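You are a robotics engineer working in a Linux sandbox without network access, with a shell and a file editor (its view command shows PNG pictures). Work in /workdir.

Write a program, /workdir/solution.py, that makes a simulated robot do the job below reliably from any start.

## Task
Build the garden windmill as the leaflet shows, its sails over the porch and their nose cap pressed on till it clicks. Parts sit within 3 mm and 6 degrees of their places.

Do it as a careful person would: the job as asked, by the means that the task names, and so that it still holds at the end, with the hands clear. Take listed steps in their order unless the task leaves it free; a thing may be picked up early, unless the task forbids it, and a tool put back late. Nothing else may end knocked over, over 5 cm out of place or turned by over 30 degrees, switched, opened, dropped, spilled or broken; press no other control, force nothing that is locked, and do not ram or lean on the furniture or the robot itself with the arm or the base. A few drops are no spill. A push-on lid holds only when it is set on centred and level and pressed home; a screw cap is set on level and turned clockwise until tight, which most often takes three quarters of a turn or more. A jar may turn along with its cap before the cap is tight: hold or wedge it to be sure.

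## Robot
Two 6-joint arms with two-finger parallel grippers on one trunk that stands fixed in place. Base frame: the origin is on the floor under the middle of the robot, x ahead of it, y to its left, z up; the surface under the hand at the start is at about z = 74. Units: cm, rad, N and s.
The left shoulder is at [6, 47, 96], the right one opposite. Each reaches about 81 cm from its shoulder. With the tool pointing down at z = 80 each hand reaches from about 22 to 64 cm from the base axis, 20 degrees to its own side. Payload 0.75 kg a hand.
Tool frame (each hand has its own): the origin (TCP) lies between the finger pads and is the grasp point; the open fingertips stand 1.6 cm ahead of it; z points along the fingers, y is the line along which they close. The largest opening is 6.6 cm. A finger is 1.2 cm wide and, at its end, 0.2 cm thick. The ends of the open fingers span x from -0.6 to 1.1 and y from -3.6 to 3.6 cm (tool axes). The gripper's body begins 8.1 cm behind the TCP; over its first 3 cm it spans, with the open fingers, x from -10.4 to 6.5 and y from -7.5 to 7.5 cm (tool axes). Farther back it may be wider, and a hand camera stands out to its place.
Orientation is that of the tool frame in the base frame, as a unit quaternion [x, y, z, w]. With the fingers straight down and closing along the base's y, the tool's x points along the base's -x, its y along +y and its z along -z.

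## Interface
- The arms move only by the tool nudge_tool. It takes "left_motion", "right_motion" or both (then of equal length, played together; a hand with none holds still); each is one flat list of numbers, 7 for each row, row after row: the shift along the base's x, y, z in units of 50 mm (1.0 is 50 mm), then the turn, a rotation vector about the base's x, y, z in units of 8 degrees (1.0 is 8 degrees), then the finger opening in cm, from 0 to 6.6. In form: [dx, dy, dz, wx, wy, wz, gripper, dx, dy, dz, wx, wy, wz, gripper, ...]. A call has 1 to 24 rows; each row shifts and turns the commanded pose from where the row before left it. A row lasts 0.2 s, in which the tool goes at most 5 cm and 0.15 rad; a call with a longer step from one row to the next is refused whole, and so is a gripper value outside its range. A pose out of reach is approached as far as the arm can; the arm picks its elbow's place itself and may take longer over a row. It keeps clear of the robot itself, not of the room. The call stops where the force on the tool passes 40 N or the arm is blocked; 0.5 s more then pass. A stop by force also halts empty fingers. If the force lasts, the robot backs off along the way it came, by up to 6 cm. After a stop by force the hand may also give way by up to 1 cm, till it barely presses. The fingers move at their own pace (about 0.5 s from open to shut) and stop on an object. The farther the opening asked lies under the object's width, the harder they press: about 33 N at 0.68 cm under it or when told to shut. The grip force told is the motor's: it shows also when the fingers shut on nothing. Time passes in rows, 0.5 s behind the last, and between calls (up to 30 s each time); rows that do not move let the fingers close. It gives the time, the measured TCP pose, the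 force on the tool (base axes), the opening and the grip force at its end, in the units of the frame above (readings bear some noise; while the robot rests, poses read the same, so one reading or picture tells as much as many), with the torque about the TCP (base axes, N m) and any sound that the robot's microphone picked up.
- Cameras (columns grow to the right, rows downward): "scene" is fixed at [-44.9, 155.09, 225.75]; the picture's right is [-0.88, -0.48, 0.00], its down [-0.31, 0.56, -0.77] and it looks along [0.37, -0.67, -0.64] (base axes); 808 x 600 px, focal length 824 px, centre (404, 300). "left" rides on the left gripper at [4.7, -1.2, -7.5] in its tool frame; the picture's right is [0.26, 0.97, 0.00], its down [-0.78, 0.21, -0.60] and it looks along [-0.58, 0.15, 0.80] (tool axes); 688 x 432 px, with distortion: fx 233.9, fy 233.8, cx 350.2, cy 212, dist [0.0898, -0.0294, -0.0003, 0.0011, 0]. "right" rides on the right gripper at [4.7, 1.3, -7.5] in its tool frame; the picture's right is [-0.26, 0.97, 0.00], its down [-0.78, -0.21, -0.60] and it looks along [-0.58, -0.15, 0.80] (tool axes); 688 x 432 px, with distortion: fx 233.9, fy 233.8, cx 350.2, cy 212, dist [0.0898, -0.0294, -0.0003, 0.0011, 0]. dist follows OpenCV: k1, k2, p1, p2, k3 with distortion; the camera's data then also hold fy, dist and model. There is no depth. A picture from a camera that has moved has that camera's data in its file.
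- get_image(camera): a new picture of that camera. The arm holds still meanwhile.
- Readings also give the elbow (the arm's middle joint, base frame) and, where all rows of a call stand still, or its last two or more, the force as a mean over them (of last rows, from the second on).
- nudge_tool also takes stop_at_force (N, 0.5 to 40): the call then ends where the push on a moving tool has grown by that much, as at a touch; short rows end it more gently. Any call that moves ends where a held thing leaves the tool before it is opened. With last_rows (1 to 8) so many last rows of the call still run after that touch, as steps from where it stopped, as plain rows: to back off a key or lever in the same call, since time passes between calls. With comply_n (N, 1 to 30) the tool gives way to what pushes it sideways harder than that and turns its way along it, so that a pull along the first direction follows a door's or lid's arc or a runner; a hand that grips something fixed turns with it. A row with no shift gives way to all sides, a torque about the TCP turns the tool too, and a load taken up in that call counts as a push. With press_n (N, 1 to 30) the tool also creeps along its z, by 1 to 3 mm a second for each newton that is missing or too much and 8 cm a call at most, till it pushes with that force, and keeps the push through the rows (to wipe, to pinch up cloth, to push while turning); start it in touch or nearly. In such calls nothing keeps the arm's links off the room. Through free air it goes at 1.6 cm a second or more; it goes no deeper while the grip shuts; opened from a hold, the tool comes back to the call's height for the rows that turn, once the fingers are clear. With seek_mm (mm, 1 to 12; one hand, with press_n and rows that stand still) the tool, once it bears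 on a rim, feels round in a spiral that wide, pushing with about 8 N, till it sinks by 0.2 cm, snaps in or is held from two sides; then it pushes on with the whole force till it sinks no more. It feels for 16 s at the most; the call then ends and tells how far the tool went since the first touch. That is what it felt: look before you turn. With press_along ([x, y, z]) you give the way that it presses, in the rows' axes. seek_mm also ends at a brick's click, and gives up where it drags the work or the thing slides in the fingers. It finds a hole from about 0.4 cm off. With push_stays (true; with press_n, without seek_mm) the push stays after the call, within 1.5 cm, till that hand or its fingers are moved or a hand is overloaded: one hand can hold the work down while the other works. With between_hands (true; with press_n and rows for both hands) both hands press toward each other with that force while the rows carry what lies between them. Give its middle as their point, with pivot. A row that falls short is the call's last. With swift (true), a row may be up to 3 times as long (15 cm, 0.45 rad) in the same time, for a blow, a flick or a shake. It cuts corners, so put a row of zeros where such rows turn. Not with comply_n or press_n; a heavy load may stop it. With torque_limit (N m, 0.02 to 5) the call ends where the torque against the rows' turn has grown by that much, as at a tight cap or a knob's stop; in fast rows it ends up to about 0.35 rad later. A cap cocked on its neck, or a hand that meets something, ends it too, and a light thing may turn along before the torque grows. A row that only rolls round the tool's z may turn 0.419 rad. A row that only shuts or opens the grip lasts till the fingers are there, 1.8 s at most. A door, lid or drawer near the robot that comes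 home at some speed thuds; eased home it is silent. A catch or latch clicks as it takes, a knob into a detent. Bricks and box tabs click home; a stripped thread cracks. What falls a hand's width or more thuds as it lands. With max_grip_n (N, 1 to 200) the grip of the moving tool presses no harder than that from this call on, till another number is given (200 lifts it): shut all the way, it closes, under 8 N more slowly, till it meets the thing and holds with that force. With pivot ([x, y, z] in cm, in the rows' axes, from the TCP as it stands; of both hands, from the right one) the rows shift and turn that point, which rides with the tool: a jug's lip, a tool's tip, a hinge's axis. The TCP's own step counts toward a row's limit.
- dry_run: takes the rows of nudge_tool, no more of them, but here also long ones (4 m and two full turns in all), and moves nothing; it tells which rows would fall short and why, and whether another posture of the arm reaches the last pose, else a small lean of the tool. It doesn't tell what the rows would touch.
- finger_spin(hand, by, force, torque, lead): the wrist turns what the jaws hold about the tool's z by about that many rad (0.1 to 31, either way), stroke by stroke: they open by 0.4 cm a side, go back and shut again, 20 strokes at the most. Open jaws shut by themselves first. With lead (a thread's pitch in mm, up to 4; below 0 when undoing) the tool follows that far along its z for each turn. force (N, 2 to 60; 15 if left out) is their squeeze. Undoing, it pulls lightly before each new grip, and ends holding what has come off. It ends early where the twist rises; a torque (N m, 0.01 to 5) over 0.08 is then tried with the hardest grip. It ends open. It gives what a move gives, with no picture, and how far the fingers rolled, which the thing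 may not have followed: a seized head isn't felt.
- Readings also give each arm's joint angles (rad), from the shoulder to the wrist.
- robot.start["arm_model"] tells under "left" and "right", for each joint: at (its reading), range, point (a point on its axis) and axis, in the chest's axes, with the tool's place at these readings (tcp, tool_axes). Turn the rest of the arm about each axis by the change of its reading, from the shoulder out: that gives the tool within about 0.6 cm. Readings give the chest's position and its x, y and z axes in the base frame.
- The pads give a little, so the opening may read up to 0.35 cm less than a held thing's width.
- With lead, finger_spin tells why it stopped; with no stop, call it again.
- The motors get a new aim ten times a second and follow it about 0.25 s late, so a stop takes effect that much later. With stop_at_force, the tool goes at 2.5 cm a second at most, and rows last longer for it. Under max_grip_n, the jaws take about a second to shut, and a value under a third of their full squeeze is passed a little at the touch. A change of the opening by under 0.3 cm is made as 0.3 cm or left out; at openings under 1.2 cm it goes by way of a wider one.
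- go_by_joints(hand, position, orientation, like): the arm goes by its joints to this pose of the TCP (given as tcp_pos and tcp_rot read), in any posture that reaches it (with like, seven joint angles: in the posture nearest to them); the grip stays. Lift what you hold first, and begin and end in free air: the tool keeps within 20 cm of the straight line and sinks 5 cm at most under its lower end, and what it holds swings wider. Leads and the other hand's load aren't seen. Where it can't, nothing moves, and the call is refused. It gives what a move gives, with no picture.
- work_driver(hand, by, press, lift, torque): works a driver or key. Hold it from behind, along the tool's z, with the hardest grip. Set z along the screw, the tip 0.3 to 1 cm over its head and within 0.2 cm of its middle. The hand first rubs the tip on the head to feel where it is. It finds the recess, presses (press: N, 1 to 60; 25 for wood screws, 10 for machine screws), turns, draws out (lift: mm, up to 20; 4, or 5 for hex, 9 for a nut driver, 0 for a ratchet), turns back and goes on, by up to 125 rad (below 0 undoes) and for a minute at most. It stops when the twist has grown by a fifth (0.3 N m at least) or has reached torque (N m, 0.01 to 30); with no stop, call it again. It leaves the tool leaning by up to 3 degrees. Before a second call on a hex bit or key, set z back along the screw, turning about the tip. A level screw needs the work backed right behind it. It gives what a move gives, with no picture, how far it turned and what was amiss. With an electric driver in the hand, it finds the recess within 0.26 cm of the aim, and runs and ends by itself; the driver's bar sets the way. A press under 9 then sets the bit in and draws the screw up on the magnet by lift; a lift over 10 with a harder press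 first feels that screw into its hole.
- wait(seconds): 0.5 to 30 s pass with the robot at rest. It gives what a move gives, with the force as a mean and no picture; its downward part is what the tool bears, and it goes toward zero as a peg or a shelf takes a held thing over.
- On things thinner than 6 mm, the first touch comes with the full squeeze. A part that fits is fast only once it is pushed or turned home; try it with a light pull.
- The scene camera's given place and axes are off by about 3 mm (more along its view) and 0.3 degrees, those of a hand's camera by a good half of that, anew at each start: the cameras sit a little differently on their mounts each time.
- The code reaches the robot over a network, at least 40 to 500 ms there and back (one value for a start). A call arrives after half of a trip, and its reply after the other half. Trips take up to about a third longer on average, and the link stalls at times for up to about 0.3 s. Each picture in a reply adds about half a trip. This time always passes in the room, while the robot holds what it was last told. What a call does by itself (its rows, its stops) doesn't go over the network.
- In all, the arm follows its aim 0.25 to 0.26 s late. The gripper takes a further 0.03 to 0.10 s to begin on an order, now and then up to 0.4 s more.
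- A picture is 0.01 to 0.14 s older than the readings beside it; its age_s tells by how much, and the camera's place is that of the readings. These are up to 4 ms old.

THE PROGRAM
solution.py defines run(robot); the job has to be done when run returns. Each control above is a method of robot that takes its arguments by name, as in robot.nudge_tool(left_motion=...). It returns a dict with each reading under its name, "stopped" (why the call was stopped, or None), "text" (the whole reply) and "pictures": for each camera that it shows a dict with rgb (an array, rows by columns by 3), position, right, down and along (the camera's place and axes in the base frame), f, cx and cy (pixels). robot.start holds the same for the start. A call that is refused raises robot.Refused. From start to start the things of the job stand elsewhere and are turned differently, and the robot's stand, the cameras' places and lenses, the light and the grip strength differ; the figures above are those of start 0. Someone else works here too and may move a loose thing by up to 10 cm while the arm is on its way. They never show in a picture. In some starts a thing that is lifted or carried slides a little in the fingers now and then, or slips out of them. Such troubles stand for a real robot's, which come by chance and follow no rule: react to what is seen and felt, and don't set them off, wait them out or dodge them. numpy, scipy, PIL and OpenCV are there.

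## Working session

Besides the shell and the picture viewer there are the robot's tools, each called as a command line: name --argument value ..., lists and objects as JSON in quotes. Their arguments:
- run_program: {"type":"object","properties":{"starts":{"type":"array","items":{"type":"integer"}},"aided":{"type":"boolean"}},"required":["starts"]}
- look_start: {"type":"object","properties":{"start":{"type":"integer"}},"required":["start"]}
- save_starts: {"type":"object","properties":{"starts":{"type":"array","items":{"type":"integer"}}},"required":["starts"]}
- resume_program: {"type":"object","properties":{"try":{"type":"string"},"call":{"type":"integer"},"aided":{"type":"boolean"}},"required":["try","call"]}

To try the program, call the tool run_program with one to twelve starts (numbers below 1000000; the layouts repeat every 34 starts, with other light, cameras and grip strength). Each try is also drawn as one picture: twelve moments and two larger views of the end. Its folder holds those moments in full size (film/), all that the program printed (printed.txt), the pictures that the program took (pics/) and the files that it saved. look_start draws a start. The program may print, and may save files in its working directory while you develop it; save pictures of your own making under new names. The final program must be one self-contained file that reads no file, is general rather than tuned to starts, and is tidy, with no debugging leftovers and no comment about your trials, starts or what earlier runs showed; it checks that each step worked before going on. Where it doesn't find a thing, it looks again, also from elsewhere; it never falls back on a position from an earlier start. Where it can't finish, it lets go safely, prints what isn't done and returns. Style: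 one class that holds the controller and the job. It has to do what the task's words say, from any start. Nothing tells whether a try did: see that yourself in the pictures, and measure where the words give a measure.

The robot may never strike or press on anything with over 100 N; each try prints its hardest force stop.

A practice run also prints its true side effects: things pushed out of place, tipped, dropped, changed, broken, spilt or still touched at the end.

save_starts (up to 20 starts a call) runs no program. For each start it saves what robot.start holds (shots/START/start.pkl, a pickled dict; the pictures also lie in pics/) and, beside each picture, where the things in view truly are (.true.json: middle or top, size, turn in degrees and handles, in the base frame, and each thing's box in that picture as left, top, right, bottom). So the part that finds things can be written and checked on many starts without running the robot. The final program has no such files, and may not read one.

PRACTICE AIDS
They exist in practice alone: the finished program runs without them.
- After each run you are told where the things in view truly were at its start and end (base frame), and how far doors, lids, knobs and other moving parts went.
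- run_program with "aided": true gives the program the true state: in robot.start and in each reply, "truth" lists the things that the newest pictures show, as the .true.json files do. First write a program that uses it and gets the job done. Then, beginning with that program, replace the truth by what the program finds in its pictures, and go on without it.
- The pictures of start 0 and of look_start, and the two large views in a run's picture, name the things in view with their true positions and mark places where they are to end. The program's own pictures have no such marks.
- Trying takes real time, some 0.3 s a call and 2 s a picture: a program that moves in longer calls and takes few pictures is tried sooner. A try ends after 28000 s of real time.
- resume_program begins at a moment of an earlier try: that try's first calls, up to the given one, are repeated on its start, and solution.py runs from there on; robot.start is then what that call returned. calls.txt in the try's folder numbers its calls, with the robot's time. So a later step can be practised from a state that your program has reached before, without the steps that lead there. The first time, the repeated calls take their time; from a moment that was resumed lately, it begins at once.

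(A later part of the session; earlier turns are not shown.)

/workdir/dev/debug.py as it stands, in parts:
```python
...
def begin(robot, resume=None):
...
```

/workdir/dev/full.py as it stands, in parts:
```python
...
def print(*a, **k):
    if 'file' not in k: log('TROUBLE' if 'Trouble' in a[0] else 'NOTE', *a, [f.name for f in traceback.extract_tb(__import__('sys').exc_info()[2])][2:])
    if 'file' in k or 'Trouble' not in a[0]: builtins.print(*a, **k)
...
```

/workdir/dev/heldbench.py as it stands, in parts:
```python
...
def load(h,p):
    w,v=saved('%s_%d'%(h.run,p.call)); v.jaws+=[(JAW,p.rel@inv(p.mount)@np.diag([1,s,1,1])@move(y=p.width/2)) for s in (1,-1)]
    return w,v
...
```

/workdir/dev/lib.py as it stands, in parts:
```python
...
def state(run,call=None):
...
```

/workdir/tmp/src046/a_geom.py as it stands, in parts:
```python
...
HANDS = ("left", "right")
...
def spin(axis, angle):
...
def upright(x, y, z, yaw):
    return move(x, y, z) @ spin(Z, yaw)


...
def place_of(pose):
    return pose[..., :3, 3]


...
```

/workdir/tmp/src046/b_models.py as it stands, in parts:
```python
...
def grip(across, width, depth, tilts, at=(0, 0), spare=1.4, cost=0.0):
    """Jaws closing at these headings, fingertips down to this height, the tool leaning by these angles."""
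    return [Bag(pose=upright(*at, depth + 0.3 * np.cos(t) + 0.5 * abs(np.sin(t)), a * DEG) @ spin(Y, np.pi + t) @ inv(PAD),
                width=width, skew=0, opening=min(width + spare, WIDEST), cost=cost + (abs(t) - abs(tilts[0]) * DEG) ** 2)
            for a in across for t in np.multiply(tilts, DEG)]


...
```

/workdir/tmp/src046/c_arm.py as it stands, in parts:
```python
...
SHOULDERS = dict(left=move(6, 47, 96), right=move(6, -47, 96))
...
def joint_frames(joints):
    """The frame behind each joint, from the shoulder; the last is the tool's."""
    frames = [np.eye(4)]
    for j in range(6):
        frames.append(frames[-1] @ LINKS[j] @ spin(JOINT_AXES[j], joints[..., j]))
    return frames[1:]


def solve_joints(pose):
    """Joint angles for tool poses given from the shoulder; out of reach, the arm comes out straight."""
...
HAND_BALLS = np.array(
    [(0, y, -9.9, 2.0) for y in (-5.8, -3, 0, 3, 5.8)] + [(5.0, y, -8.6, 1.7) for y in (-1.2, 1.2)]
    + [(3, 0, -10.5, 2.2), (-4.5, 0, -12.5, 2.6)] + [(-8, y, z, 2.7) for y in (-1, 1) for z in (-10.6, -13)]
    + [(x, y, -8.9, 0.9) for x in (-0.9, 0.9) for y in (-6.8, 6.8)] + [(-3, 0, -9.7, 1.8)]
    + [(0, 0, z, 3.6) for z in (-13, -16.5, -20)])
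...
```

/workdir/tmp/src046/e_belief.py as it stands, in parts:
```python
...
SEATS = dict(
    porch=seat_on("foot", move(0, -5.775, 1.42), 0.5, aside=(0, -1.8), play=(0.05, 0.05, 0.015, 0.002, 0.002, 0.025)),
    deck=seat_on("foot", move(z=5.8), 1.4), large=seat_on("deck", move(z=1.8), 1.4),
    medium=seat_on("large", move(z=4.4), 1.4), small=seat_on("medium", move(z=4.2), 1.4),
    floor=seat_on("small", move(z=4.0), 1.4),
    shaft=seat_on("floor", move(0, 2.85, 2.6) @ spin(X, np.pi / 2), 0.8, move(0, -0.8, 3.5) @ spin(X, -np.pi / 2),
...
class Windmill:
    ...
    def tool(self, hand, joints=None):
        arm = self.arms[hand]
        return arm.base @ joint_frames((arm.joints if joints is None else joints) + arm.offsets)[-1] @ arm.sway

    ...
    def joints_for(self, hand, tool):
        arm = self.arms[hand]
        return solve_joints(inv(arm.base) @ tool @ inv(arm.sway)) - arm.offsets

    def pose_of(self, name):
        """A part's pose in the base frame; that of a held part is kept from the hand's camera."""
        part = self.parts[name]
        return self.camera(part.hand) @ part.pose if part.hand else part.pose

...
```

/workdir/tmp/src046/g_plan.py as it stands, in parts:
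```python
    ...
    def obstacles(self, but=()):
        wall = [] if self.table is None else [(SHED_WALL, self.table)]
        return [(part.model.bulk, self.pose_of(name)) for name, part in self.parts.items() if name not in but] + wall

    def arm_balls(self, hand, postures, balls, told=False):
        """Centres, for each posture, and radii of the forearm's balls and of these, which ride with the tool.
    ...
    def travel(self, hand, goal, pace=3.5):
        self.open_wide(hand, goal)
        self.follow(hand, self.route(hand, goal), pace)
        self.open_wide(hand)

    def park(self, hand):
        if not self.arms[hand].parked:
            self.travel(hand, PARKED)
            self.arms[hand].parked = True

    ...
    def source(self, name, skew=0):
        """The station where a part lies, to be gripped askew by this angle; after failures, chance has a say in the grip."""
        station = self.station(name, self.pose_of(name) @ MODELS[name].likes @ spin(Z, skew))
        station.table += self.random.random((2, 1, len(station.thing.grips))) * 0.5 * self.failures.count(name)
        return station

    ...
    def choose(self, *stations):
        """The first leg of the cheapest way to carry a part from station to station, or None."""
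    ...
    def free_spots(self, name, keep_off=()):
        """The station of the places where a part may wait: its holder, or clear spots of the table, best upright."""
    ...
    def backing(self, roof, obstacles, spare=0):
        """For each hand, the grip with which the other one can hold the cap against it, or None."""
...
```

```bash
cd /workdir && cat src/g_plan.py
```

```text
    # ------------------------------------------------------------ planning

    def obstacles(self, but=()):
        wall = [] if self.table is None else [(SHED_WALL, self.table)]
        return [(part.model.bulk, self.pose_of(name)) for name, part in self.parts.items() if name not in but] + wall

    def arm_balls(self, hand, postures, balls, told=False):
        """Centres, for each posture, and radii of the forearm's balls and of these, which ride with the tool.

        They are where they are believed to be, or where the robot's own readings tell.
        """
        arm = self.arms[hand]
        base, frames = (SHOULDERS[hand], joint_frames(postures)) if told else (arm.base, joint_frames(postures + arm.offsets))
        centres = [apply(base @ frames[j], some[:, :3]) for j, some in ((3, FOREARM_BALLS), (5, balls))]
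        return np.concatenate(centres, -2), np.r_[FOREARM_BALLS[:, 3], balls[:, 3]]

    def clearance(self, hand, postures, balls, obstacles, alone=False):
        """For each posture, how near the arm comes to the obstacles, the table, the robot's base or the other arm."""
        centres, radii = self.arm_balls(hand, postures, balls)
        gap = np.min([gaps(centres, radii, obstacles), (centres[..., Z] - radii).min(1) - TABLE,
                      gaps(*self.arm_balls(hand, postures, balls, True), [(PLATFORM, np.eye(4))])], axis=0)
        other = self.arms[OTHER[hand]]
        theirs = self.arm_balls(OTHER[hand], other.joints, np.vstack([HAND_BALLS, finger_balls(other.width)]))
        for centre, size in () if alone else zip(*theirs):
            near = length(centres[:, -1] - centre) < 35
            gap[near] = np.minimum(gap[near], (length(centres[near] - centre) - radii).min(1) - size - 0.5)
        return gap

    def body(self, hand):
        """The balls that stand for a hand and what it holds."""
        arm = self.arms[hand]
        if not arm.load:
            return hand_balls(max(arm.width, arm.opening))
        return np.vstack([hand_balls(arm.width), load_balls(self.parts[arm.load].model, self.hold(hand))])

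    def hold(self, hand):
        """The pose of the held part in the tool's axes."""
        return self.arms[hand].mount @ self.parts[self.arms[hand].load].pose

    def route(self, hand, goal):
        """Postures that lead to the goal well clear of everything; ways grow from both ends till two of them meet."""
        arm = self.arms[hand]
        balls, obstacles, ends = self.body(hand), self.obstacles([arm.load]), np.array([arm.joints, goal])
        places, least = place_of(self.tool(hand, ends)), self.clearance(hand, ends, balls, obstacles)

        def clear(start, end):
            track = np.linspace(start, end, int(strides(np.linspace(start, end, 9), 1, 0.07).sum()) + 2)
            away = np.maximum(length(place_of(self.tool(hand, track))[:, None] - places), length(track[:, None] - ends) / 0.1)
            needed = np.minimum(np.interp(attempt, (60, 400), (1.8, 0.8)), (least - 0.3 + away / (4 + attempt / 8)).min(1))
            return all((self.clearance(hand, track[some], balls, obstacles) > needed[some]).all()
                       for some in (np.s_[::-6], np.s_[:]))

        ways = [[end[None]] for end in ends]
        for attempt in range(1000):
            ours, theirs = ways[attempt % 2], ways[1 - attempt % 2]
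            way, daring = ours[self.random.integers(len(ours)) * (attempt > 8)], min(attempt // 9, 3)
            if attempt:
                tool, (rise, back, fold) = self.tool(hand, way[-1]), self.random.random(3)
                shift = UP * (16 * rise ** 2 if daring else 2.5 * attempt + 1)
                shift += daring * (self.random.normal(size=3) * (2, 2, 1) - 4 * back * tool[:3, Z])
                stop = self.joints_for(hand, shifted(tool, shift))
                if attempt > 60 and attempt % 4 > 1:
                    stop = way[-1] + self.random.normal(size=6) * self.random.random(6) * 0.4
                stop = np.clip(stop, JOINT_LOW, JOINT_HIGH)
                way = np.vstack([way, stop + (PARKED - stop) * fold ** 4 * (daring > 0)])
                if not clear(*way[-2:]):
                    continue
                ours.append(way)
            for other in sorted(theirs, key=lambda other: length(other[-1] - way[-1]))[:5]:
                if clear(way[-1], other[-1]):
                    stops = np.vstack([way, other[::-1]])[::-1 if attempt % 2 else 1]
                    return resample(stops, np.arange(len(stops)), np.arange(8 * len(stops) - 7) / 8)
        raise RuntimeError("there is no clear way")

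    def open_wide(self, hand, *postures):
        """Opens empty jaws, for the camera's sake, as far as they stay clear here and in these postures."""
        if not self.arms[hand].grip:
            postures, obstacles = np.array([self.arms[hand].joints, *postures]), self.obstacles()
            self.set_jaws(hand, max(np.linspace(WIDEST, 1.6, 6), key=lambda opening: min(
                0.8, *self.clearance(hand, postures, hand_balls(opening), obstacles))))

    def travel(self, hand, goal, pace=3.5):
        self.open_wide(hand, goal)
        self.follow(hand, self.route(hand, goal), pace)
        self.open_wide(hand)

    def park(self, hand):
        if not self.arms[hand].parked:
            self.travel(hand, PARKED)
            self.arms[hand].parked = True

    def viewpoints(self, hand, point, distance):
        """Clear postures in which the hand's camera has this point just beyond the fingertips."""
        heading, pitch, roll = np.mgrid[0:360:20, -20:90:20, -150:151:75].reshape(3, -1) * DEG
        tools = spin(Z, heading) @ spin(Y, np.pi - pitch) @ spin(Z, roll)
        target = self.arms[hand].mount @ spin(X, 20 * DEG) @ move(z=distance)
        postures = self.joints_for(hand, shifted(tools, point - place_of(tools @ target)))
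        postures = postures[joint_room(postures) > 0.1]
        return postures[self.clearance(hand, postures, hand_balls(WIDEST), self.obstacles()) > 2.5]

    def vantage(self, hand, point, names, but=(), sweep=np.zeros(3)):
        """The clear posture from which the hand's camera tells best where these parts are around a point, if any.

        It leaves the other hand and its load room to move by `sweep`.
        """
        postures = np.vstack([self.viewpoints(hand, point, distance) for distance in (14, 19, 26)])
        cameras, other = self.camera(hand, postures), self.arms[OTHER[hand]]
        sights = place_of(cameras) - point
        centres, radii = self.arm_balls(OTHER[hand], other.joints, HAND_BALLS)
        lines = point + np.linspace(0, 1, 12)[:, None, None, None] * sights[:, None]
        usable = (length(lines - centres) > radii + 1).all((0, 2)) & (unit(sights)[:, Z] > 0.25)
        for eye in but:
            usable &= unit(sights) @ unit(eye - point) < 0.85
        for share in (0.5, 1) if other.load and len(postures) else ():
            nearer = self.joints_for(hand, shifted(self.tool(hand, postures), -share * sweep))
            usable &= self.clearance(hand, nearer, hand_balls(WIDEST), [(MODELS[other.load].bulk, self.pose_of(other.load))]) > 2
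        best = Bag(doubt=np.inf, posture=None)
        for k in self.random.permutation(np.flatnonzero(usable))[:40]:
            view, doubt = changed(self.arms[hand].view, pose=cameras[k], jaws=self.jaws(cameras[k])), 0
            for name in names:
                pose = self.pose_of(name)
                motion = visible_edges(view, self.scene_of(view, name)).motion @ adjoint(inv(pose) @ move(*point))
                doubt += np.trace(inv(0.1 * motion.T @ motion + np.diag(np.repeat([0.3, 0.05], 3) ** -2))[:3, :3])
            doubt *= 1 + 0.2 * np.abs(postures[k] - self.arms[hand].joints).max()
            if doubt < best.doubt:
                best = Bag(doubt=doubt, posture=postures[k])
        return best.posture

    def strain(self, hand, tools, out, spare):
        """The cost of holding these tool poses and of leaving them by `out`.

        It is infinite beyond the joints' range, and where the arm hasn't so much reach to spare.
        """
        stations = np.array([tools, shifted(tools, out), drawn_back(tools, out, STAND_OFF)])
        room = joint_room(self.joints_for(hand, stations)).min(0)
        left = REACH - length(place_of(stations @ inv(LINKS[5]) - self.arms[hand].base)).max(0)
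        return np.where((room > 0.02) & (left > spare), 1.5 * (np.exp(-np.abs(room) / 0.15) + np.exp(-np.abs(left))), np.inf)

    def station(self, name, poses, out=LIFT * UP, costs=0, obstacles=None, spare=0):
        """Poses at which a part may be taken or left, with the cost of each hand's grips at each."""
        thing = MODELS[name]
        tools = poses[:, None] @ np.array([grip.pose for grip in thing.grips])
        table = np.array([self.strain(hand, tools, out, spare) for hand in HANDS]) + np.reshape(costs, (-1, 1))
        table += [grip.cost / 2 for grip in thing.grips]
        return Bag(thing=thing, poses=poses, out=out, spare=spare, tools=tools, table=table, tested=np.zeros(table.shape, bool),
                   obstacles=self.obstacles(self.pile(name)) if obstacles is None else obstacles)

    def source(self, name, skew=0):
        """The station where a part lies, to be gripped askew by this angle; after failures, chance has a say in the grip."""
        station = self.station(name, self.pose_of(name) @ MODELS[name].likes @ spin(Z, skew))
        station.table += self.random.random((2, 1, len(station.thing.grips))) * 0.5 * self.failures.count(name)
        return station

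    def goal(self, name, seats, costs=0):
        station = self.station(name, np.array([self.seat_pose(seat) for seat in seats]),
                               self.entry(seats[0])[:3, :3] @ seats[0].start, costs)
        station.seats = seats
        return station

    def has_room(self, station, side, number, grip):
        """Whether the hand can come to a grip at a station, shut and leave it; if not, that grip is struck."""
        tool, hand, thing = station.tools[number, grip], HANDS[side], station.thing
        if not station.tested[side, number, grip]:
            same = np.abs(station.tools - tool).max((2, 3)) < 0.01
            station.tested[side, same] = True
            postures = self.joints_for(hand, drawn_back(tool, station.out, np.array([0, 0.4, 1])[:, None] * STAND_OFF))
            tests = ((postures, thing.grips[grip].opening, [(thing.bulk, station.poses[number])]),
                     (postures[:1], thing.grips[grip].width + 0.4, []))
            if any(self.clearance(hand, some, hand_balls(opening, station.spare), station.obstacles + own, True).min() < 0.1
                   for some, opening, own in tests):
                station.table[side, same] = np.inf
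        return np.isfinite(station.table[side, number, grip])

    def choose(self, *stations):
        """The first leg of the cheapest way to carry a part from station to station, or None."""
        while True:
            legs, rest = [], 0
            for here, there in list(zip(stations, stations[1:]))[::-1]:
                arriving = there.table + np.reshape(rest, (-1, 1))
                leaving = here.table + arriving.min(1, keepdims=True)
                legs, rest = [(here, there, leaving, arriving)] + legs, leaving.min((0, 2))
            if np.isinf(rest.min()):
                return None
            number, stops = rest.argmin(), []
            for here, there, leaving, arriving in legs:
                side, grip = divmod(leaving[:, number].argmin(), leaving.shape[2])
                stops.append((here, side, number, grip))
                number = arriving[side, :, grip].argmin()
                stops.append((there, side, number, grip))
            if all(self.has_room(*stop) for stop in stops):
                (here, side, start, grip), (_, _, end, _) = stops[:2]
                return Bag(cost=rest.min(), hand=HANDS[side], grip=here.thing.grips[grip], start=start, end=end)

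    def free_spots(self, name, keep_off=()):
        """The station of the places where a part may wait: its holder, or clear spots of the table, best upright."""
        if name in HOLDERS:
            holders = [HOLDERS[name]] + [SEATS[other] for other in RAILINGS if name in RAILINGS and not self.mounted(other)]
            return self.goal(name, [changed(seat, pose=seat.pose @ like) for seat in holders for like in MODELS[name].likes])
        rests, rolls = np.array([np.eye(4), *TOPPLED.get(name, [])]), name == "finial"
        stances = self.random.uniform((22, -60, -np.pi), (68, 60, np.pi), (12000, 3))
        balls = np.vstack([load_balls(MODELS[name], rest) for rest in rests])
        balls = balls[np.unique((balls[:, :2] / 1.5).round(), axis=0, return_index=True)[1]]
        centres = apply(standing(stances), balls[:, :3] * (1, 1, 0))
        gap = gaps(centres, balls[:, 3], self.obstacles([name]) + [(YARD, pose) for pose in (self.pose_of("foot"), *keep_off)], 6)
        clear = np.flatnonzero((gap > 1.8) & self.on_table(centres, 8 if rolls else 3).all(1))
        clear = np.sort(clear[np.unique(stances[clear] // (4, 4, 1.6), axis=0, return_index=True)[1]])[:300]
        if not len(clear):
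            raise RuntimeError(f"there is no room for the {name}")
        poses = standing(stances[clear]) @ rests[clear % len(rests)]
        costs = 2 * np.exp(rolls - gap[clear] / 2) + 0.01 * length(place_of(poses - self.pose_of(name))) + 2 * (1 - poses[:, Z, Z])
        return self.goal(name, [spot_at(pose) for pose in poses], costs)

    def backing(self, roof, obstacles, spare=0):
        """For each hand, the grip with which the other one can hold the cap against it, or None."""
        plans = []
        for side in range(2):
            station = self.station("cap", roof[None], obstacles=obstacles, spare=spare)
            station.table[side] = np.inf
            plans.append(self.choose(station, station))
        return plans

    def toil(self, foot, sources, spare, limit=np.inf, moved=()):
        """How awkward the building is with the foot within `spare` of this pose; the count ends past the limit."""
        poses, total = dict(foot=foot), 0
        for name in STEPS:
            poses[name] = poses[SEATS[name].on] @ SEATS[name].pose
        fixtures = self.obstacles(poses)
        for name, source in sources.items():
            seat, mill = SEATS[name], [(MODELS[other].bulk, poses[other]) for other in list(poses)[:STEPS.index(name) + 1]]
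            goal = self.station(name, poses[name][None], (poses[name] @ seat.lead)[:3, :3] @ seat.start, 0, fixtures + mill, spare)
            for side, plan in enumerate(self.backing(poses["roof"], fixtures + mill, spare) if name == "nose" else ()):
                goal.table[side] += plan.cost if plan else np.inf
            nearer = spare * unit(place_of(source.poses[0] - foot))
            source = changed(source, table=source.table.copy(), tested=source.tested & False,
                             obstacles=fixtures + [(bulk, shifted(pose, nearer)) for bulk, pose in mill])
            direct = name not in moved and self.choose(source, goal)
            if name == "deck":  # too wide to be passed from hand to hand on the crowded table
                goal.table[int(place_of(source.poses[0])[Y] > 0)] = np.inf
            plan = direct or self.choose(goal, goal)
            total += plan.cost if plan else np.inf
            if plan and not direct and name not in moved:
                walled_in = np.isfinite(sources[name].table).any() and not self.choose(source, source)
                total += DETOUR * (20 if name in ("shaft", "finial") else 8 if walled_in else 1)
            if total >= limit:
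                break
        return total

    def site(self):
        """The best place to build: the stances that lead the foot there, and the parts that lie in its way."""
        here = stance_of(self.pose_of("foot"))
        sources = {name: self.source(name) for name in sorted(STEPS, key=lambda name: len(MODELS[name].grips))}
        names = FIXTURES + [name for name in STEPS if not self.parts[name].seat]
        outlines = [apply(self.pose_of(name), MODELS[name].bulk.points) * (1, 1, 0) for name in names]
        outlines = [some[np.unique(some.round(), axis=0, return_index=True)[1]] for some in outlines]
        first, points = np.cumsum([0] + [len(some) for some in outlines[:-1]]), np.vstack(outlines)

        def room(stances):
            x, y, _ = np.abs(apply(inv(standing(stances)), points)).T
            return np.minimum.reduceat(np.maximum(x, y).min(1), first) - 7.5

        needed = np.minimum(room(here[None]) - 0.2, [4 if name == "finial" else 1.5 for name in names])
        best = Bag(cost=self.toil(standing(here), sources, 1.2), legs=[], way=[], blockers=[])
        moves = stance_change(here, np.mgrid[30:50:3, -28:18:3, -np.pi:np.pi:20 * DEG].reshape(3, -1).T)
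        efforts = 4 + 0.1 * length(moves * (1, 1, 5))
        for effort, change in sorted(zip(efforts, moves.tolist())):
            there, options = here + change, []
            if effort + 4 > best.cost or not self.on_table(there[None], 9):
                continue
            crowding = np.minimum.reduceat(length(points[:, :2] - there[:2]), first) < 12
            for legs in ([there], [np.r_[there[:2], here[2]], there], [np.r_[here[:2], there[2]], there]):
                way = resample([here, *legs], np.linspace(0, 1, len(legs) + 1), np.linspace(0, 1, 25))
                blockers = [name for name, hit, near in zip(names, room(way) < needed, crowding)
                            if hit or near and name in STEPS[2:]]
                if not set(blockers) & set(FIXTURES):
                    options.append(Bag(cost=effort + 0.3 * len(legs) + DETOUR * len(blockers), legs=legs,
                                       way=standing(way), blockers=blockers))
            option = min(options, key=lambda option: option.cost, default=best)
            if option.cost + 4 < best.cost:
                option.cost += self.toil(standing(there), sources, 2.5, best.cost - option.cost, option.blockers)
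                best = min(best, option, key=lambda option: option.cost)
        return best
```

```bash
cd /workdir && cat src/c_arm.py
```

```text
# ---------------------------------------------------------------- the arm

SHOULDERS = dict(left=move(6, 47, 96), right=move(6, -47, 96))
JOINT_SIGNS = dict(left=np.array([-1, 1, 1, -1, 1, -1]), right=np.ones(6))
JOINT_AXES = (Z, Y, Y, Z, Y, Z)
LINKS = (move(), move(), move(5.955, 0, 30), move(z=30), move(), move(z=19.97))
JOINT_LOW = np.array([-2.0, -0.9, 0.45, -2.95, 0.28, -2.95])
JOINT_HIGH = np.array([2.0, 1.22, 2.75, 2.95, 2.0, 2.95])
REACH = 60.0
STIFFNESS = np.array([175, 400, 330, 57, 150, 12.7]) * 100
RUN_UP = np.array([4, 8, 10, 10, 10, 10]) / 1000
PARKED = np.array([0.0, -0.45, 1.9, 0.0, 1.2, 0.0])
PLATFORM = solid_set([(box(-25, 17.9, -62, 62, 76.8, 84.1), "iron")]
                     + [(box(-2, 14, y - 8, y + 8, 83, 101), "iron") for y in (47, -47)], 50)


def joint_frames(joints):
    """The frame behind each joint, from the shoulder; the last is the tool's."""
    frames = [np.eye(4)]
    for j in range(6):
        frames.append(frames[-1] @ LINKS[j] @ spin(JOINT_AXES[j], joints[..., j]))
    return frames[1:]


def solve_joints(pose):
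    """Joint angles for tool poses given from the shoulder; out of reach, the arm comes out straight."""
    x, y, z = np.moveaxis(place_of(pose) - 19.97 * pose[..., :3, Z], -1, 0)
    upper, crook = np.hypot(5.955, 30), np.arctan2(5.955, 30)
    bend = np.arccos(np.clip((x * x + y * y + z * z - upper ** 2 - 900) / (60 * upper), -1, 1))
    waist = np.arctan2(y, x)
    lift = np.arctan2(np.hypot(x, y), z) - np.arctan2(30 * np.sin(bend), upper + 30 * np.cos(bend)) - crook
    wrist = spin(Y, -lift - bend - crook) @ spin(Z, -waist) @ pose
    return np.stack([waist, lift, bend + crook, np.arctan2(wrist[..., Y, Z], wrist[..., X, Z]),
                     np.arccos(np.clip(wrist[..., Z, Z], -1, 1)), np.arctan2(wrist[..., Z, Y], -wrist[..., Z, X])], -1)


def joint_motion(joints, axes):
    """How each joint moves axes that ride with the tool and are given from the shoulder."""
    return np.transpose([adjoint(inv(axes) @ frame)[:, 3 + axis] for frame, axis in zip(joint_frames(joints), JOINT_AXES)])


def tool_steps(track):
    """The shifts and turns of the tool from each posture to the next."""
    poses = joint_frames(track)[-1]
    turns = Rotation.from_matrix(poses[1:, :3, :3] @ np.swapaxes(poses[:-1, :3, :3], 1, 2))
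    return np.diff(place_of(poses), axis=0), turns.as_rotvec()


def strides(track, shift, turn):
    """How many steps of at most this shift and turn it takes from each posture to the next."""
    shifts, turns = tool_steps(track)
    return np.max([length(shifts) / shift, length(turns) / turn, np.abs(np.diff(track, axis=0)).max(1) / turn], axis=0)


def resample(track, marks, wanted):
    return np.transpose([np.interp(wanted, marks, column) for column in np.transpose(track)])


def joint_room(joints):
    """How far the joint nearest to an end of its working range is from it."""
    return np.minimum(joints - JOINT_LOW, JOINT_HIGH - joints).min(-1)


def aims_for(joints, ways, push):
    """The aims that bring the joints there against gravity and friction, the pads bearing with a force and moment.

    Each joint comes the way given; a way of 0 leaves it at rest.
    """
    frames = joint_frames(joints)
    elbow, wrist, pads = place_of(frames[2]), place_of(frames[3]), place_of(frames[5] @ PAD)
    hand = place_of(frames[5] @ move(-1.5, 0, -10.5)) - wrist
    weight = 0.081 * elbow + 0.119 * wrist + 0.074 * hand
    shoulder, roll, pitch = ((np.cross(lever, -UP) * frames[j][..., :3, JOINT_AXES[j]]).sum(-1)
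                             for j, lever in ((1, weight), (3, 0.074 * hand), (4, 0.074 * hand)))
    sag = np.stack(np.broadcast_arrays(0, 3 + 2.95 * shoulder, 6.5, 9 * roll, 6 * pitch, 0), -1)
    play = np.stack(np.broadcast_arrays(3.2, 10.3 + 1.5 * shoulder, 8.5, 4, 4, 4), -1)
    torques = np.stack([((np.cross(pads - place_of(frame), push[:3]) + push[3:]) * frame[..., :3, axis]).sum(-1)
                        for frame, axis in zip(frames, JOINT_AXES)], -1)
    return joints + (ways * play - sag) / 1000 + torques / STIFFNESS


FINGER = np.array([(x, 0.11 * (1.4 - z) + outer * thickness, z) for outer in (0, 1) for x, z, thickness in (
    (-0.1, 1.55, 0.25), (0.92, 1.55, 0.25), (2.3, -5.2, 2.1), (-2.6, -5.2, 2.1))])
KNUCKLE = prism([(1.9, -3.6), (2.8, -4.8), (2.8, -5.5), (2.2, -7.3), (-2.2, -7.3), (-2.7, -5.3)], 0.65, 3.0)
JAW = solid_set([(FINGER + np.sign(FINGER - (0.4, 0, 0)) * (0.08, 0, 0.08), "hole"), (KNUCKLE, "hole")], 50)
FINGER_POINTS = np.vstack([FINGER, solid_set([(FINGER, "iron")], 0.7).points, KNUCKLE,
                           np.linspace(FINGER[4:6].mean(0), FINGER[6:].mean(0), 8)])
HAND_BALLS = np.array(
    [(0, y, -9.9, 2.0) for y in (-5.8, -3, 0, 3, 5.8)] + [(5.0, y, -8.6, 1.7) for y in (-1.2, 1.2)]
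    + [(3, 0, -10.5, 2.2), (-4.5, 0, -12.5, 2.6)] + [(-8, y, z, 2.7) for y in (-1, 1) for z in (-10.6, -13)]
    + [(x, y, -8.9, 0.9) for x in (-0.9, 0.9) for y in (-6.8, 6.8)] + [(-3, 0, -9.7, 1.8)]
    + [(0, 0, z, 3.6) for z in (-13, -16.5, -20)])
FOREARM_BALLS = np.array([(0, 0, z, 3.6) for z in np.arange(-30, 0, 4.3)])


def jaw_points(points, opening):
    return np.vstack([(points + (0, opening / 2, 0)) * (1, side, 1) for side in (1, -1)])


def hand_balls(opening, spare=0):
    """Centres and radii of balls that stand for the gripper and a margin round it, in the tool's axes."""
    fingers = jaw_points(FINGER_POINTS, opening)
    return np.vstack([np.c_[fingers, (0.06 + 0.02 * spare) * (1.55 - fingers[:, Z])], HAND_BALLS + (0, 0, 0, 0.5 + 0.15 * spare)])


def finger_balls(opening):
    """A few balls that enclose the fingers."""
    return np.array([(0, side * (opening / 2 + y), z, radius) for side in (1, -1)
                     for y, z, radius in ((0.2, 0.6, 1.2), (0.8, -2, 2), (1.6, -5.5, 2.9))])


def drawn_back(tools, out, distance):
    """Tool poses moved midway between this direction and their own way back."""
    return shifted(tools, distance * unit(unit(out) - tools[..., :3, Z]))


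def drag_way(here, there):
    """The first few stances by which the foot is dragged toward another.

    In a turn on the spot its friction would twist the jaws open, so it is kept sliding to and fro while it turns.
    """
    change = stance_change(here, there)
    count = int(max(length(change[:2]) / 3.5, abs(change[2]) / 0.13)) + 1
    sway = np.sqrt(max(0, (18 * change[2]) ** 2 - length(change[:2]) ** 2)) / count / 2
    shares, sides = (np.arange(count) + 0.5) / count, (-1.0) ** np.arange(count)
    between = np.outer(shares, change) + np.outer(sides, sway * unit(np.cross(change + 0.01, UP)))
    return here + np.vstack([0 * change, between, change])[:8]


def fits_in(offsets, blur):
    """The chance that a part goes into its opening when it is this far off."""
    return (0.5 - 0.5 * np.tanh((np.abs(offsets) - 0.07) / blur)).prod(-1)


def load_balls(thing, pose):
    points = np.vstack([thing.bulk.corners, thing.bulk.points])
    points = np.vstack([points, thing.middle + (points[::3] - thing.middle) * (0.5, 0.5, 1)])
    return np.c_[apply(pose, points), np.zeros(len(points))]


def gaps(centres, radii, obstacles, far=3.0):
    """For each set of balls, how near it comes to a (solids, pose) of the list; at most `far`."""
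    gap = np.full(len(centres), far)
    low, high = centres - (radii + far)[:, None], centres + (radii + far)[:, None]
    lowest, highest = low.min(1), high.max(1)
    for solids, pose in obstacles:
        corners = apply(pose, solids.corners)
        sets = np.flatnonzero(((highest > corners.min(0)) & (lowest < corners.max(0))).all(-1))
        rows, balls = np.nonzero(((high[sets] > corners.min(0)) & (low[sets] < corners.max(0))).all(-1))
        if len(rows):
            np.minimum.at(gap, sets[rows], distance_to(solids, apply(inv(pose), centres[sets[rows], balls])) - radii[balls])
    return gap
```

```bash
cd /workdir && cat dev/lib.py | head -60; cat dev/debug.py; cat dev/full.py; ls runs/046_start121/state*
```

```text
import os
os.environ.setdefault('OPENBLAS_NUM_THREADS','1')
import glob,pickle,time,sys,json
exec(compile(''.join(open(f).read() for f in sorted(glob.glob(os.environ.get('SRC','/workdir/src')+'/*.py'))),'/workdir/tmp/all.py','exec'))
open('/workdir/tmp/all.py','w').write(''.join(open(f).read() for f in sorted(glob.glob(os.environ.get('SRC','/workdir/src')+'/*.py'))))
np.set_printoptions(precision=2,suppress=True,linewidth=200)
def sdir(s): return glob.glob(f'/workdir/runs/01[567]_start{s}')[0]
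def sheet(ims,cols,size,name='/workdir/tmp/a.png'):
    out=[]
    for im in ims:
        s=min(size[0]/im.shape[1],size[1]/im.shape[0]); im=cv2.resize(im,None,fx=s,fy=s,interpolation=cv2.INTER_AREA)
        out.append(cv2.copyMakeBorder(im,0,max(0,size[1]-im.shape[0]),0,max(0,size[0]-im.shape[1]),0)[:size[1],:size[0]])
    while len(out)%cols: out.append(np.zeros_like(out[0]))
    cv2.imwrite(name,np.vstack([np.hstack(out[i:i+cols]) for i in range(0,len(out),cols)]))
def draw(rgb,pts,box=None,scale=2,label=''):
    """pts: list of (pixels, weights)"""
    if box is None: box=np.array([0,0,rgb.shape[1],rgb.shape[0]])
    box=np.array(box)
    im=cv2.resize(rgb[box[1]:box[3],box[0]:box[2],::-1],None,fx=scale,fy=scale,interpolation=cv2.INTER_CUBIC)
    for uv,w in pts:
        for i,p in enumerate((uv-box[:2]+.5)*scale-.5):
            cv2.circle(im,tuple(int(round(v*16)) for v in p),16,(255,255,0) if w is None or w[i]>0.25 else (255,0,255),-1,cv2.LINE_AA,4)
    cv2.putText(im,label,(4,18),0,.6,(0,255,0),2)
    return im
TRUE={'windmill foot':'foot','porch':'porch','stage deck':'deck','white railing':'railing','large thatched storey':'large','medium thatched storey':'medium','small thatched storey':'small','green cap floor':'floor','windshaft':'shaft','cap roof':'roof','cream sail pair':'cream','red sail pair':'red','red finial':'finial','yellow nose cap':'nose','nose cap':'nose'}
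class Fake:
    def __init__(s,n):
        s.start=pickle.load(open(f'/workdir/shots/{n}/start.pkl','rb')); s.k={'left':0,'right':0}; s.n=n; s.truth={}
    def get_image(s,camera):
        r=pickle.load(open(f'{sdir(s.n)}/{camera}{s.k[camera]}.pkl','rb')); s.k[camera]+=1
        for t in r['truth']:
            s.truth[TRUE.get(t['name'],t['name'])]=upright(*t['centre'][:2],t['foot_top_z'][0],t['yaw']*DEG)
            if t['name'] not in TRUE: s.other=t
        return r
def overlay(w,v,scale=2,box=None,label='',names=None):
    pts=[]; v.pose=w.camera(v.hand,v.joints)
    for n in names or w.parts:
        e=visible_edges(v,w.scene_of(v,n))
        if len(e.pixels)>3: pts.append((e.pixels,edge_strength(v,e,1).max(1)))
    return draw(v.rgb,pts,box,scale,label)
def state(run,call=None):
    d='/workdir/runs/'+run.replace('_','_start'); f=d+'/state%04d.pkl'%call if call else sorted(glob.glob(d+'/state*.pkl'))[-1]
    w=Windmill.__new__(Windmill); n,d=pickle.load(open(f,'rb')); vars(w).update(d)
    w.failures = getattr(w, 'failures', [])
    for a in w.arms.values(): a.push = np.resize(a.push, 6)
    for n, p in w.parts.items():
        if hasattr(p, 'seated'): p.seat = 'SEATS' if p.seated else 'HOLDERS' if p.on in FIXTURES else None; del p.seated
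        p.model, p.seat = MODELS[n], p.seat and (SEATS[p.seat[1]] if isinstance(p.seat, tuple) else globals()[p.seat][n])
    return w
def why(w,st,show=10):
    names=[next((n for n,m in MODELS.items() if m.bulk is o[0]),'?') for o in st.obstacles]
    for i in np.argsort(st.table.ravel())[:show]:
        h,k,g=np.unravel_index(i,st.table.shape); G=st.thing.grips[g]; hand=HANDS[h]
        if np.isinf(st.table[h,k,g]): break
        Q=w.joints_for(hand,drawn_back(st.tools[k,g],st.out,np.array([0,.4,1])[:,None]*STAND_OFF))
        c={n:w.clearance(hand,Q,hand_balls(G.opening),o,True).min() for n,o in [('-',[]),('self',[(st.thing.bulk,st.poses[k])])]+[(n,[o]) for n,o in zip(names,st.obstacles)]}
        n=min(c,key=c.get); print(hand,k,'w',G.width,'tilt',round(np.arcsin(G.pose[Z,X])/DEG),'cost %.2f'%st.table[h,k,g],n,round(c[n],2),Q[0])
def saved(f):
    """a view and a stand-in belief from a saved look"""
    if '/' not in f: r,c=f.rsplit('_',1); f='/workdir/runs/%s/v%04d.pkl'%(r.replace('_','_start'),int(c))

# ---- dev harness
import pickle, time, os, traceback
np.set_printoptions(precision=2, suppress=True, linewidth=220)
class Counted:
    def __init__(s, r, n=0): s.r, s.n, s.start, s.Refused, s.last = r, n, r.start, r.Refused, r.start
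    truth = (); watch = ()
    def __getattr__(s, k):
        def f(**kw):
            s.n += 1
            out = getattr(s.r, k)(**kw)
            if k != 'get_image': s.last = out
            elif 'truth' in out: s.truth = out['truth']
            for l in out['text'].split('\n'):
                if k != 'get_image' and not l.startswith(('time', 'left_', 'right_', 'chest', 'left joints', 'right joints', 'stops so far')): log('NOTE', l[:160])
            return out
        return f
LOG = open('log.txt', 'w'); R = None
def log(*a):
    print(R.n if R else 0, *[('%.2f' % x if isinstance(x, float) else x) for x in a], file=LOG, flush=True)
Windmill.trace = lambda s, *a: (a[0] != 'cand' or R.n > 40) and log(*a)
_look, _snap = Windmill.look, Windmill.snap
def look(w, hand, *a, **k):
    v = _look(w, hand, *a, **k); v.pose = w.camera(hand)
    pts = [(n, visible_edges(v, w.scene_of(v, n)).pixels.astype(np.float32), f.quality) for n, f in v.fits.items() if f]
    pickle.dump(dict(pts=pts, pose=v.pose, f=v.f, centre=v.centre, light=v.light, hand=hand, arm=Bag(**{**vars(w.arms[hand]),'view':None}), free=cv2.imencode('.png', v.free)[1],
                     parts={n: w.pose_of(n) for n in w.parts}), open('v%04d.pkl' % R.n, 'wb'))
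    log('  look', hand, ' '.join('%s:%d' % (n[:3] + n[8:], f.quality * 100) for n, f in v.fits.items() if f))
    for n in R.watch:
        if n in w.parts and R.truth:
            m = w.parts[n].model; c = apply(w.pose_of(n), [(m.low + m.high) / 2])[0]; t = min(R.truth, key=lambda t: length(t['centre'] - c))
            if length(t['centre'] - c) < 2.5: log('    true', t['name'][-8:], t['centre'], t['yaw'], t['tilt'], t['foot_top_z'], 'err', c - t['centre'])
    return v
def snap(w, hand):
    v = _snap(w, hand); cv2.imwrite('v%04d.jpg' % R.n, v.rgb[..., ::-1], [cv2.IMWRITE_JPEG_QUALITY, 95, cv2.IMWRITE_JPEG_SAMPLING_FACTOR, cv2.IMWRITE_JPEG_SAMPLING_FACTOR_444]); return v
Windmill.look, Windmill.snap = look, snap
_edge = Windmill.edge_to; EDGE = open('edge.txt', 'w')
def edge(w, hand, joints, *a):
    arm = w.arms[hand]; start, before = arm.joints.copy(), arm.aim.copy(); out = _edge(w, hand, joints, *a)
    print(R.n, hand, (arm.load or 'none').split()[0], traceback.extract_stack()[-2].name, *['%.5f' % x for x in np.r_[start, joints, arm.joints, before, arm.aim, R.last[hand + '_wrist_force'], R.last[hand + '_moment']]], file=EDGE, flush=True); return out
Windmill.edge_to = edge
_drive = Windmill.drive; PUSH = open('push.txt', 'w')
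def drive(w, **aims):
    try: return _drive(w, **aims)
    finally:
        for h in aims:
            a = w.arms[h]
            if a.push.any(): print(R.n, h, *['%.4f' % x for x in np.r_[a.joints, np.array(aims[h])[-1], a.push, R.last[h + '_wrist_force'], R.last[h + '_moment']]], file=PUSH, flush=True)
Windmill.drive = drive
def save(w, tag):
    d = {k: v for k, v in vars(w).items() if k != 'robot' and not callable(v)}
    d['parts'] = {n: Bag(**{**vars(p), 'model': None, 'seat': p.seat and next((('SEATS', k) for k in SEATS if SEATS[k] is p.seat), 'HOLDERS')}) for n, p in w.parts.items()}
    pickle.dump((R.n, d), open('state%04d.pkl' % R.n, 'wb')); log('=====', tag, 'cpu', round(time.process_time()))
def begin(robot, resume=None):
    global R
    R = Counted(robot)
    if not resume or 'arm_model' in robot.start and robot.start.get('time', 1) == 0: return Windmill(R)
    if isinstance(resume, list):
        def miss(f):
            arms = pickle.load(open(f, 'rb'))[1]['arms']
            if 'left_tcp_pos' in robot.start: return sum(length(place_of(SHOULDERS[h] @ joint_frames(arms[h].joints)[-1]) - robot.start[h + '_tcp_pos']) for h in HANDS)
            return sum(length(place_of(SHOULDERS[h] @ joint_frames(arms[h].joints)[-1] @ arms[h].told_mount) - p['position']) for h, p in robot.start['pictures'].items() if h in HANDS)
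        resume = min(['/workdir/runs/%s_start%s/state%04d.pkl' % (*r.split('_')[:2], int(r.split('_')[2])) for r in resume], key=miss)
    R.which = int(resume.split('_start')[1].split('/')[0])
    w = Windmill.__new__(Windmill); R.n, d = pickle.load(open(resume, 'rb')); vars(w).update(d); w.robot = R
    w.failures = getattr(w, 'failures', [])
    for a in w.arms.values(): a.push = np.resize(a.push, 6)
    for n, p in w.parts.items():
        if hasattr(p, 'seated'): p.seat = 'SEATS' if p.seated else 'HOLDERS' if p.on in FIXTURES else None; del p.seated
        p.model, p.seat = MODELS[n], p.seat and (SEATS[p.seat[1]] if isinstance(p.seat, tuple) else globals()[p.seat][n])
    return w

_advance = Windmill.advance
def advance(w, n): save(w, n); return _advance(w, n)
Windmill.advance = advance
_place = Windmill.place_foot
def place(w): save(w, 'site'); return _place(w)
Windmill.place_foot = place
import builtins
def print(*a, **k):
    if 'file' not in k: log('TROUBLE' if 'Trouble' in a[0] else 'NOTE', *a, [f.name for f in traceback.extract_tb(__import__('sys').exc_info()[2])][2:])
    if 'file' in k or 'Trouble' not in a[0]: builtins.print(*a, **k)
def run(robot):
    w = begin(robot)
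    try: w.build()
    except Exception as e: log('FAIL', e, traceback.format_exc()[-900:])
    save(w, 'end')
runs/046_start121/state0035.pkl
runs/046_start121/state0130.pkl
runs/046_start121/state0156.pkl
runs/046_start121/state0195.pkl
runs/046_start121/state0243.pkl
runs/046_start121/state0278.pkl
runs/046_start121/state0325.pkl
runs/046_start121/state0364.pkl
runs/046_start121/state0408.pkl
runs/046_start121/state0445.pkl
runs/046_start121/state0480.pkl
runs/046_start121/state0520.pkl
runs/046_start121/state0552.pkl
runs/046_start121/state0589.pkl
runs/046_start121/state0626.pkl
runs/046_start121/state0650.pkl
runs/046_start121/state0684.pkl
runs/046_start121/state0716.pkl
runs/046_start121/state0749.pkl
runs/046_start121/state0815.pkl
runs/046_start121/state0843.pkl
runs/046_start121/state0893.pkl
runs/046_start121/state0932.pkl
```

View /workdir/runs/046_start121/film.png

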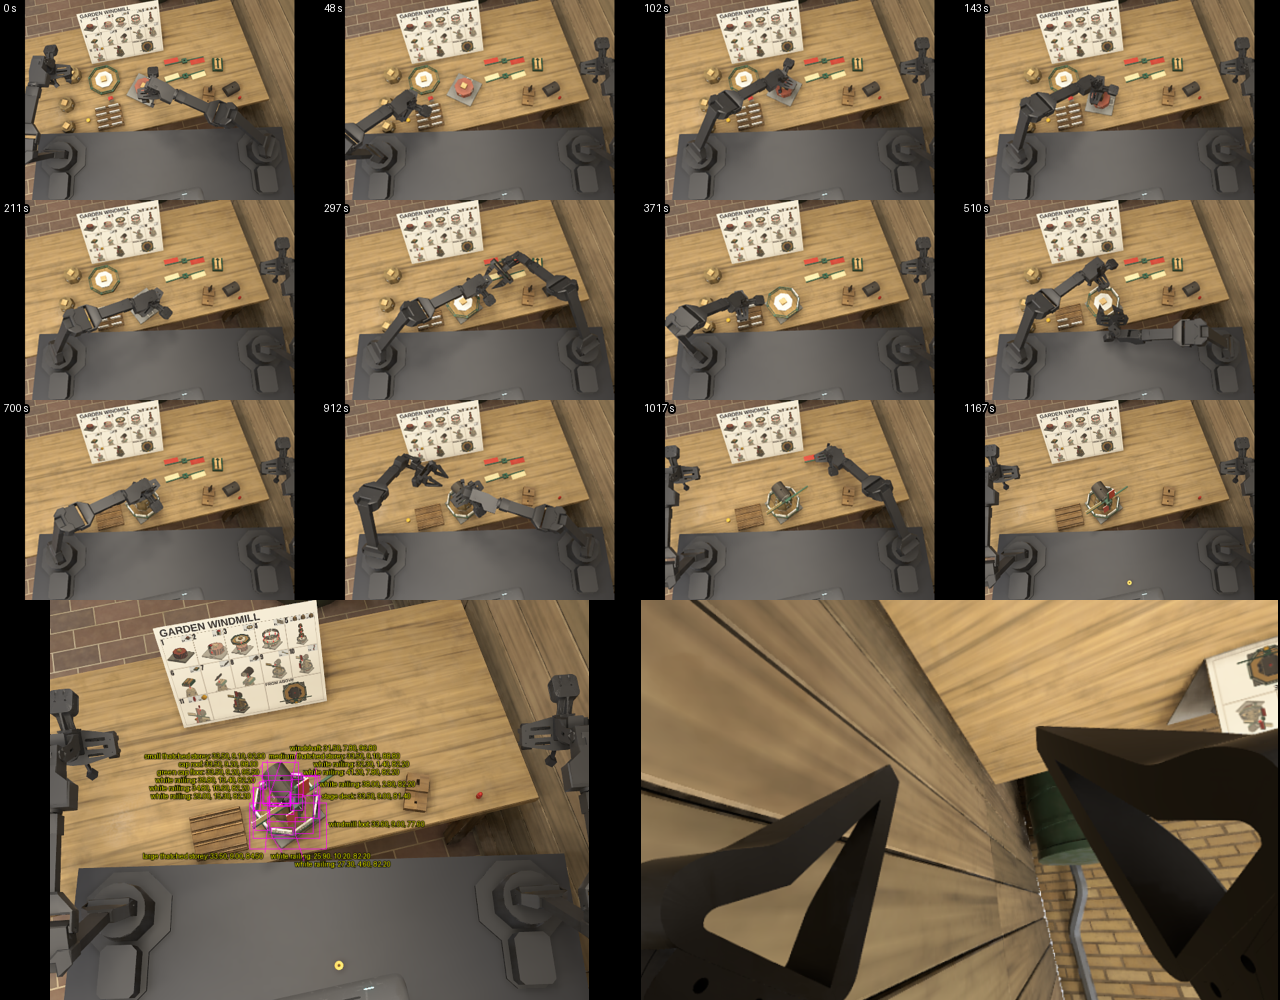

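```bash
cd /workdir && cat dev/mk.sh && cat > dev/probe_body.py <<'EOF'
def run(robot):
    w = begin(robot)
    for h in HANDS: w.park(h)
    out = open('probe.txt', 'w')
    w.travel('left', solve_joints(inv(SHOULDERS['left']) @ upright(28, 20, 104, -np.pi / 2) @ spin(Y, np.pi)))
    here = place_of(SHOULDERS['left'] @ joint_frames(w.arms['left'].aim)[-1])
    for y in (26, 18, 10, 2, -6):
        for z in (87, 92, 97, 102, 108, 115):
            first = (np.array([22, y, z]) - here) / 5
            rows = [[*first, 0, 0, 0, 6.6]] + [[-0.3, 0, 0, 0, 0, 0, 6.6]] * 23
            try: r = robot.dry_run(left_motion=np.ravel(rows).tolist())
            except Exception as e: r = dict(text=str(e))
            print(y, z, r['text'].replace('\n', ' | ')[:900], file=out, flush=True)
EOF
dev/mk.sh dev/debug.py dev/probe_body.py
```

```text
#!/bin/sh
# mk.sh [extra files]: solution.py = src + extras
cd /workdir && cat src/*.py "$@" > solution.py && python -c "import ast;ast.parse(open('/workdir/solution.py').read())"
```

run_program --starts '[121]'

```text
start 121: the program ran to its end; ended at 14 s after 35 calls; force stops 0; side effects: none; picture: runs/047_start121/film.png
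truly, at the start (base frame, cm): windmill foot middle [43.0, 8.5, 77.6], turned 62.0 degrees; porch middle [37.6, 26.8, 75.9], turned 110.0 degrees; stage deck middle [49.5, 31.0, 75.6], turned -76.0 degrees; white railing middle [22.1, 29.8, 76.6], turned -78.0 degrees; white railing middle [23.6, 23.0, 76.6], turned -78.0 degrees; white railing middle [25.5, 30.5, 76.6], turned -78.0 degrees; white railing middle [26.9, 23.7, 76.6], turned -78.0 degrees; white railing middle [28.8, 31.2, 76.6], turned -78.0 degrees; white railing middle [30.2, 24.4, 76.6], turned -78.0 degrees; white railing middle [32.1, 32.0, 76.6], turned -78.0 degrees; white railing middle [33.6, 25.1, 76.6], turned -78.0 degrees; large thatched storey middle [52.5, 48.6, 76.9], turned 57.0 degrees; medium thatched storey middle [35.3, 50.7, 76.8], turned 164.0 degrees; small thatched storey middle [22.7, 48.8, 76.7], turned -30.0 degrees; green cap floor middle [57.0, -33.5, 75.3], turned 88.0 degrees; windshaft middle [40.2, -26.9, 80.0], turned -100.0 degrees
truly, at the end (base frame, cm): windmill foot middle [43.0, 8.5, 77.6], turned 62.0 degrees; porch middle [37.6, 26.8, 75.9], turned 110.0 degrees; stage deck middle [49.5, 31.0, 75.6], turned -76.0 degrees; white railing middle [22.1, 29.8, 76.6], turned -78.0 degrees; white railing middle [23.6, 23.0, 76.6], turned -78.0 degrees; white railing middle [25.5, 30.5, 76.6], turned -78.0 degrees; white railing middle [26.9, 23.7, 76.6], turned -78.0 degrees; white railing middle [28.8, 31.2, 76.6], turned -78.0 degrees; white railing middle [30.2, 24.4, 76.6], turned -78.0 degrees; white railing middle [32.1, 32.0, 76.6], turned -78.0 degrees; white railing middle [33.6, 25.1, 76.6], turned -78.0 degrees; large thatched storey middle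 [52.5, 48.6, 76.9], turned 57.0 degrees; medium thatched storey middle [35.3, 50.7, 76.8], turned 164.0 degrees; small thatched storey middle [22.7, 48.8, 76.7], turned -30.0 degrees; green cap floor middle [57.0, -33.5, 75.3], turned 88.0 degrees; windshaft middle [40.2, -26.9, 80.0], turned -100.0 degrees
```

```bash
cd /workdir && head -2 runs/047_start121/probe.txt; cut -c1-170 runs/047_start121/probe.txt
```

```text
26 87 every row is in reach
26 92 every row is in reach
26 87 every row is in reach
26 92 every row is in reach
26 97 every row is in reach
26 102 every row is in reach
26 108 every row is in reach
26 115 every row is in reach
18 87 every row is in reach
18 92 every row is in reach
18 97 every row is in reach
18 102 every row is in reach
18 108 every row is in reach
18 115 every row is in reach
10 87 every row is in reach
10 92 every row is in reach
10 97 every row is in reach
10 102 every row is in reach
10 108 every row is in reach
10 115 every row is in reach
2 87 left hand would fall short: row 23, 24 (row 23: the arm would meet the robot's body; short by 0.9 cm and 0.0 rad; no clear posture reaches the last pose from here; i
2 92 left hand would fall short: row 23, 24 (row 23: the arm would meet the robot's body; short by 0.8 cm and 0.0 rad; no clear posture reaches the last pose from here; i
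2 97 left hand would fall short: row 23, 24 (row 23: the arm would meet the robot's body; short by 0.8 cm and 0.0 rad; no clear posture reaches the last pose from here; i
2 102 left hand would fall short: row 23, 24 (row 23: the arm would meet the robot's body; short by 1.0 cm and 0.0 rad; no clear posture reaches the last pose from here; 
2 108 left hand would fall short: row 23, 24 (row 23: the arm would meet the robot's body; short by 1.0 cm and 0.0 rad; no clear posture reaches the last pose from here; 
2 115 left hand would fall short: row 1, 21, 22, 23, 24 (row 1: joint 5 at its end (1 is at the shoulder); short by 0.6 cm and 0.0 rad; no clear posture reaches the last 
-6 87 every row is in reach
-6 92 every row is in reach
-6 97 every row is in reach
-6 102 left hand would fall short: row 22, 23, 24 (row 22: the arm is stretched; short by 0.6 cm and 0.0 rad; no clear posture reaches the last pose from here; it does wi
-6 108 left hand would fall short: row 1, 2, 3, 4, 5, 6, 7, 8, 9, 10, 11, 12, 13, 14, 15, 16, 17, 18, 19, 20, 21, 22, 23, 24 (row 1: the arm is stretched; short by 3.4 cm
-6 115 left hand would fall short: row 1, 2, 3, 4, 5, 6, 7, 8, 9, 10, 11, 12, 13, 14, 15, 16, 17, 18, 19, 20, 21, 22, 23, 24 (row 1: joint 5 at its end (1 is at the shoul
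```

```bash
cd /workdir && cat > tmp/r1.py <<'EOF'
exec(open('/workdir/dev/lib.py').read())
w=state('046_121',893)
print('nose',place_of(w.pose_of('nose')))
goal=w.goal('nose',[SEATS['nose']])
for side, plan in enumerate(w.backing(w.pose_of("roof"), w.obstacles())): goal.table[side] += plan.cost if plan else np.inf
print(w.choose(w.source('nose'),goal))
st=w.free_spots('nose'); p=w.choose(w.source('nose'),st,goal); print(p.hand,p.cost,place_of(st.poses[p.end]), w.joints_for('left',st.poses[p.end]@p.grip.pose))
d=pickle.load(open('/workdir/runs/046_start121/v0904.pkl','rb')); print(d['arm'].joints)
e=state('046_121',932); print('nose end',place_of(e.pose_of('nose')), e.pose_of('nose'))
hold=inv(w.tool('left',d['arm'].joints))@d['parts']['nose']
T=e.pose_of('nose')@inv(hold); q=e.joints_for('left',T); print(T,q)
c,r=e.arm_balls('left',q,HAND_BALLS,True); print(np.c_[c,r][np.argsort(c[:,0]-r)[:5]], np.c_[c,r][np.argsort(c[:,2]-r)[:3]])
EOF
python tmp/r1.py
```

```text
nose [26.42 38.08 73.99]
None
left 2.1148139305913656 [ 31.61 -10.24  74.  ] [-1.21  1.02  0.97  0.29  0.88  2.53]
[-0.44  0.28  2.28  0.1   0.94  0.1 ]
nose end [-6.66 -6.03 93.91] [[-0.88 -0.47  0.11 -6.66]
 [ 0.42 -0.86 -0.3  -6.03]
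 [ 0.23 -0.21  0.95 93.91]
 [ 0.    0.    0.    1.  ]]
[[ 0.72 -0.68  0.15 -7.15]
 [-0.7  -0.72  0.06 -5.98]
 [ 0.06 -0.15 -0.99 95.85]
 [ 0.    0.    0.    1.  ]] [-1.86  0.88  0.53  0.19  1.86  2.11]
[[-14.96  -1.62 107.63   2.7 ]
 [-14.46  -1.45 105.29   2.7 ]
 [-13.58  -0.23 108.03   2.7 ]
 [-13.08  -0.05 105.7    2.7 ]
 [-11.74  -3.39 107.68   2.6 ]] [[-13.17 -10.43 103.15   0.9 ]
 [-12.07 -10.45 104.41   2.  ]
 [-11.92 -11.71 103.32   0.9 ]]
```

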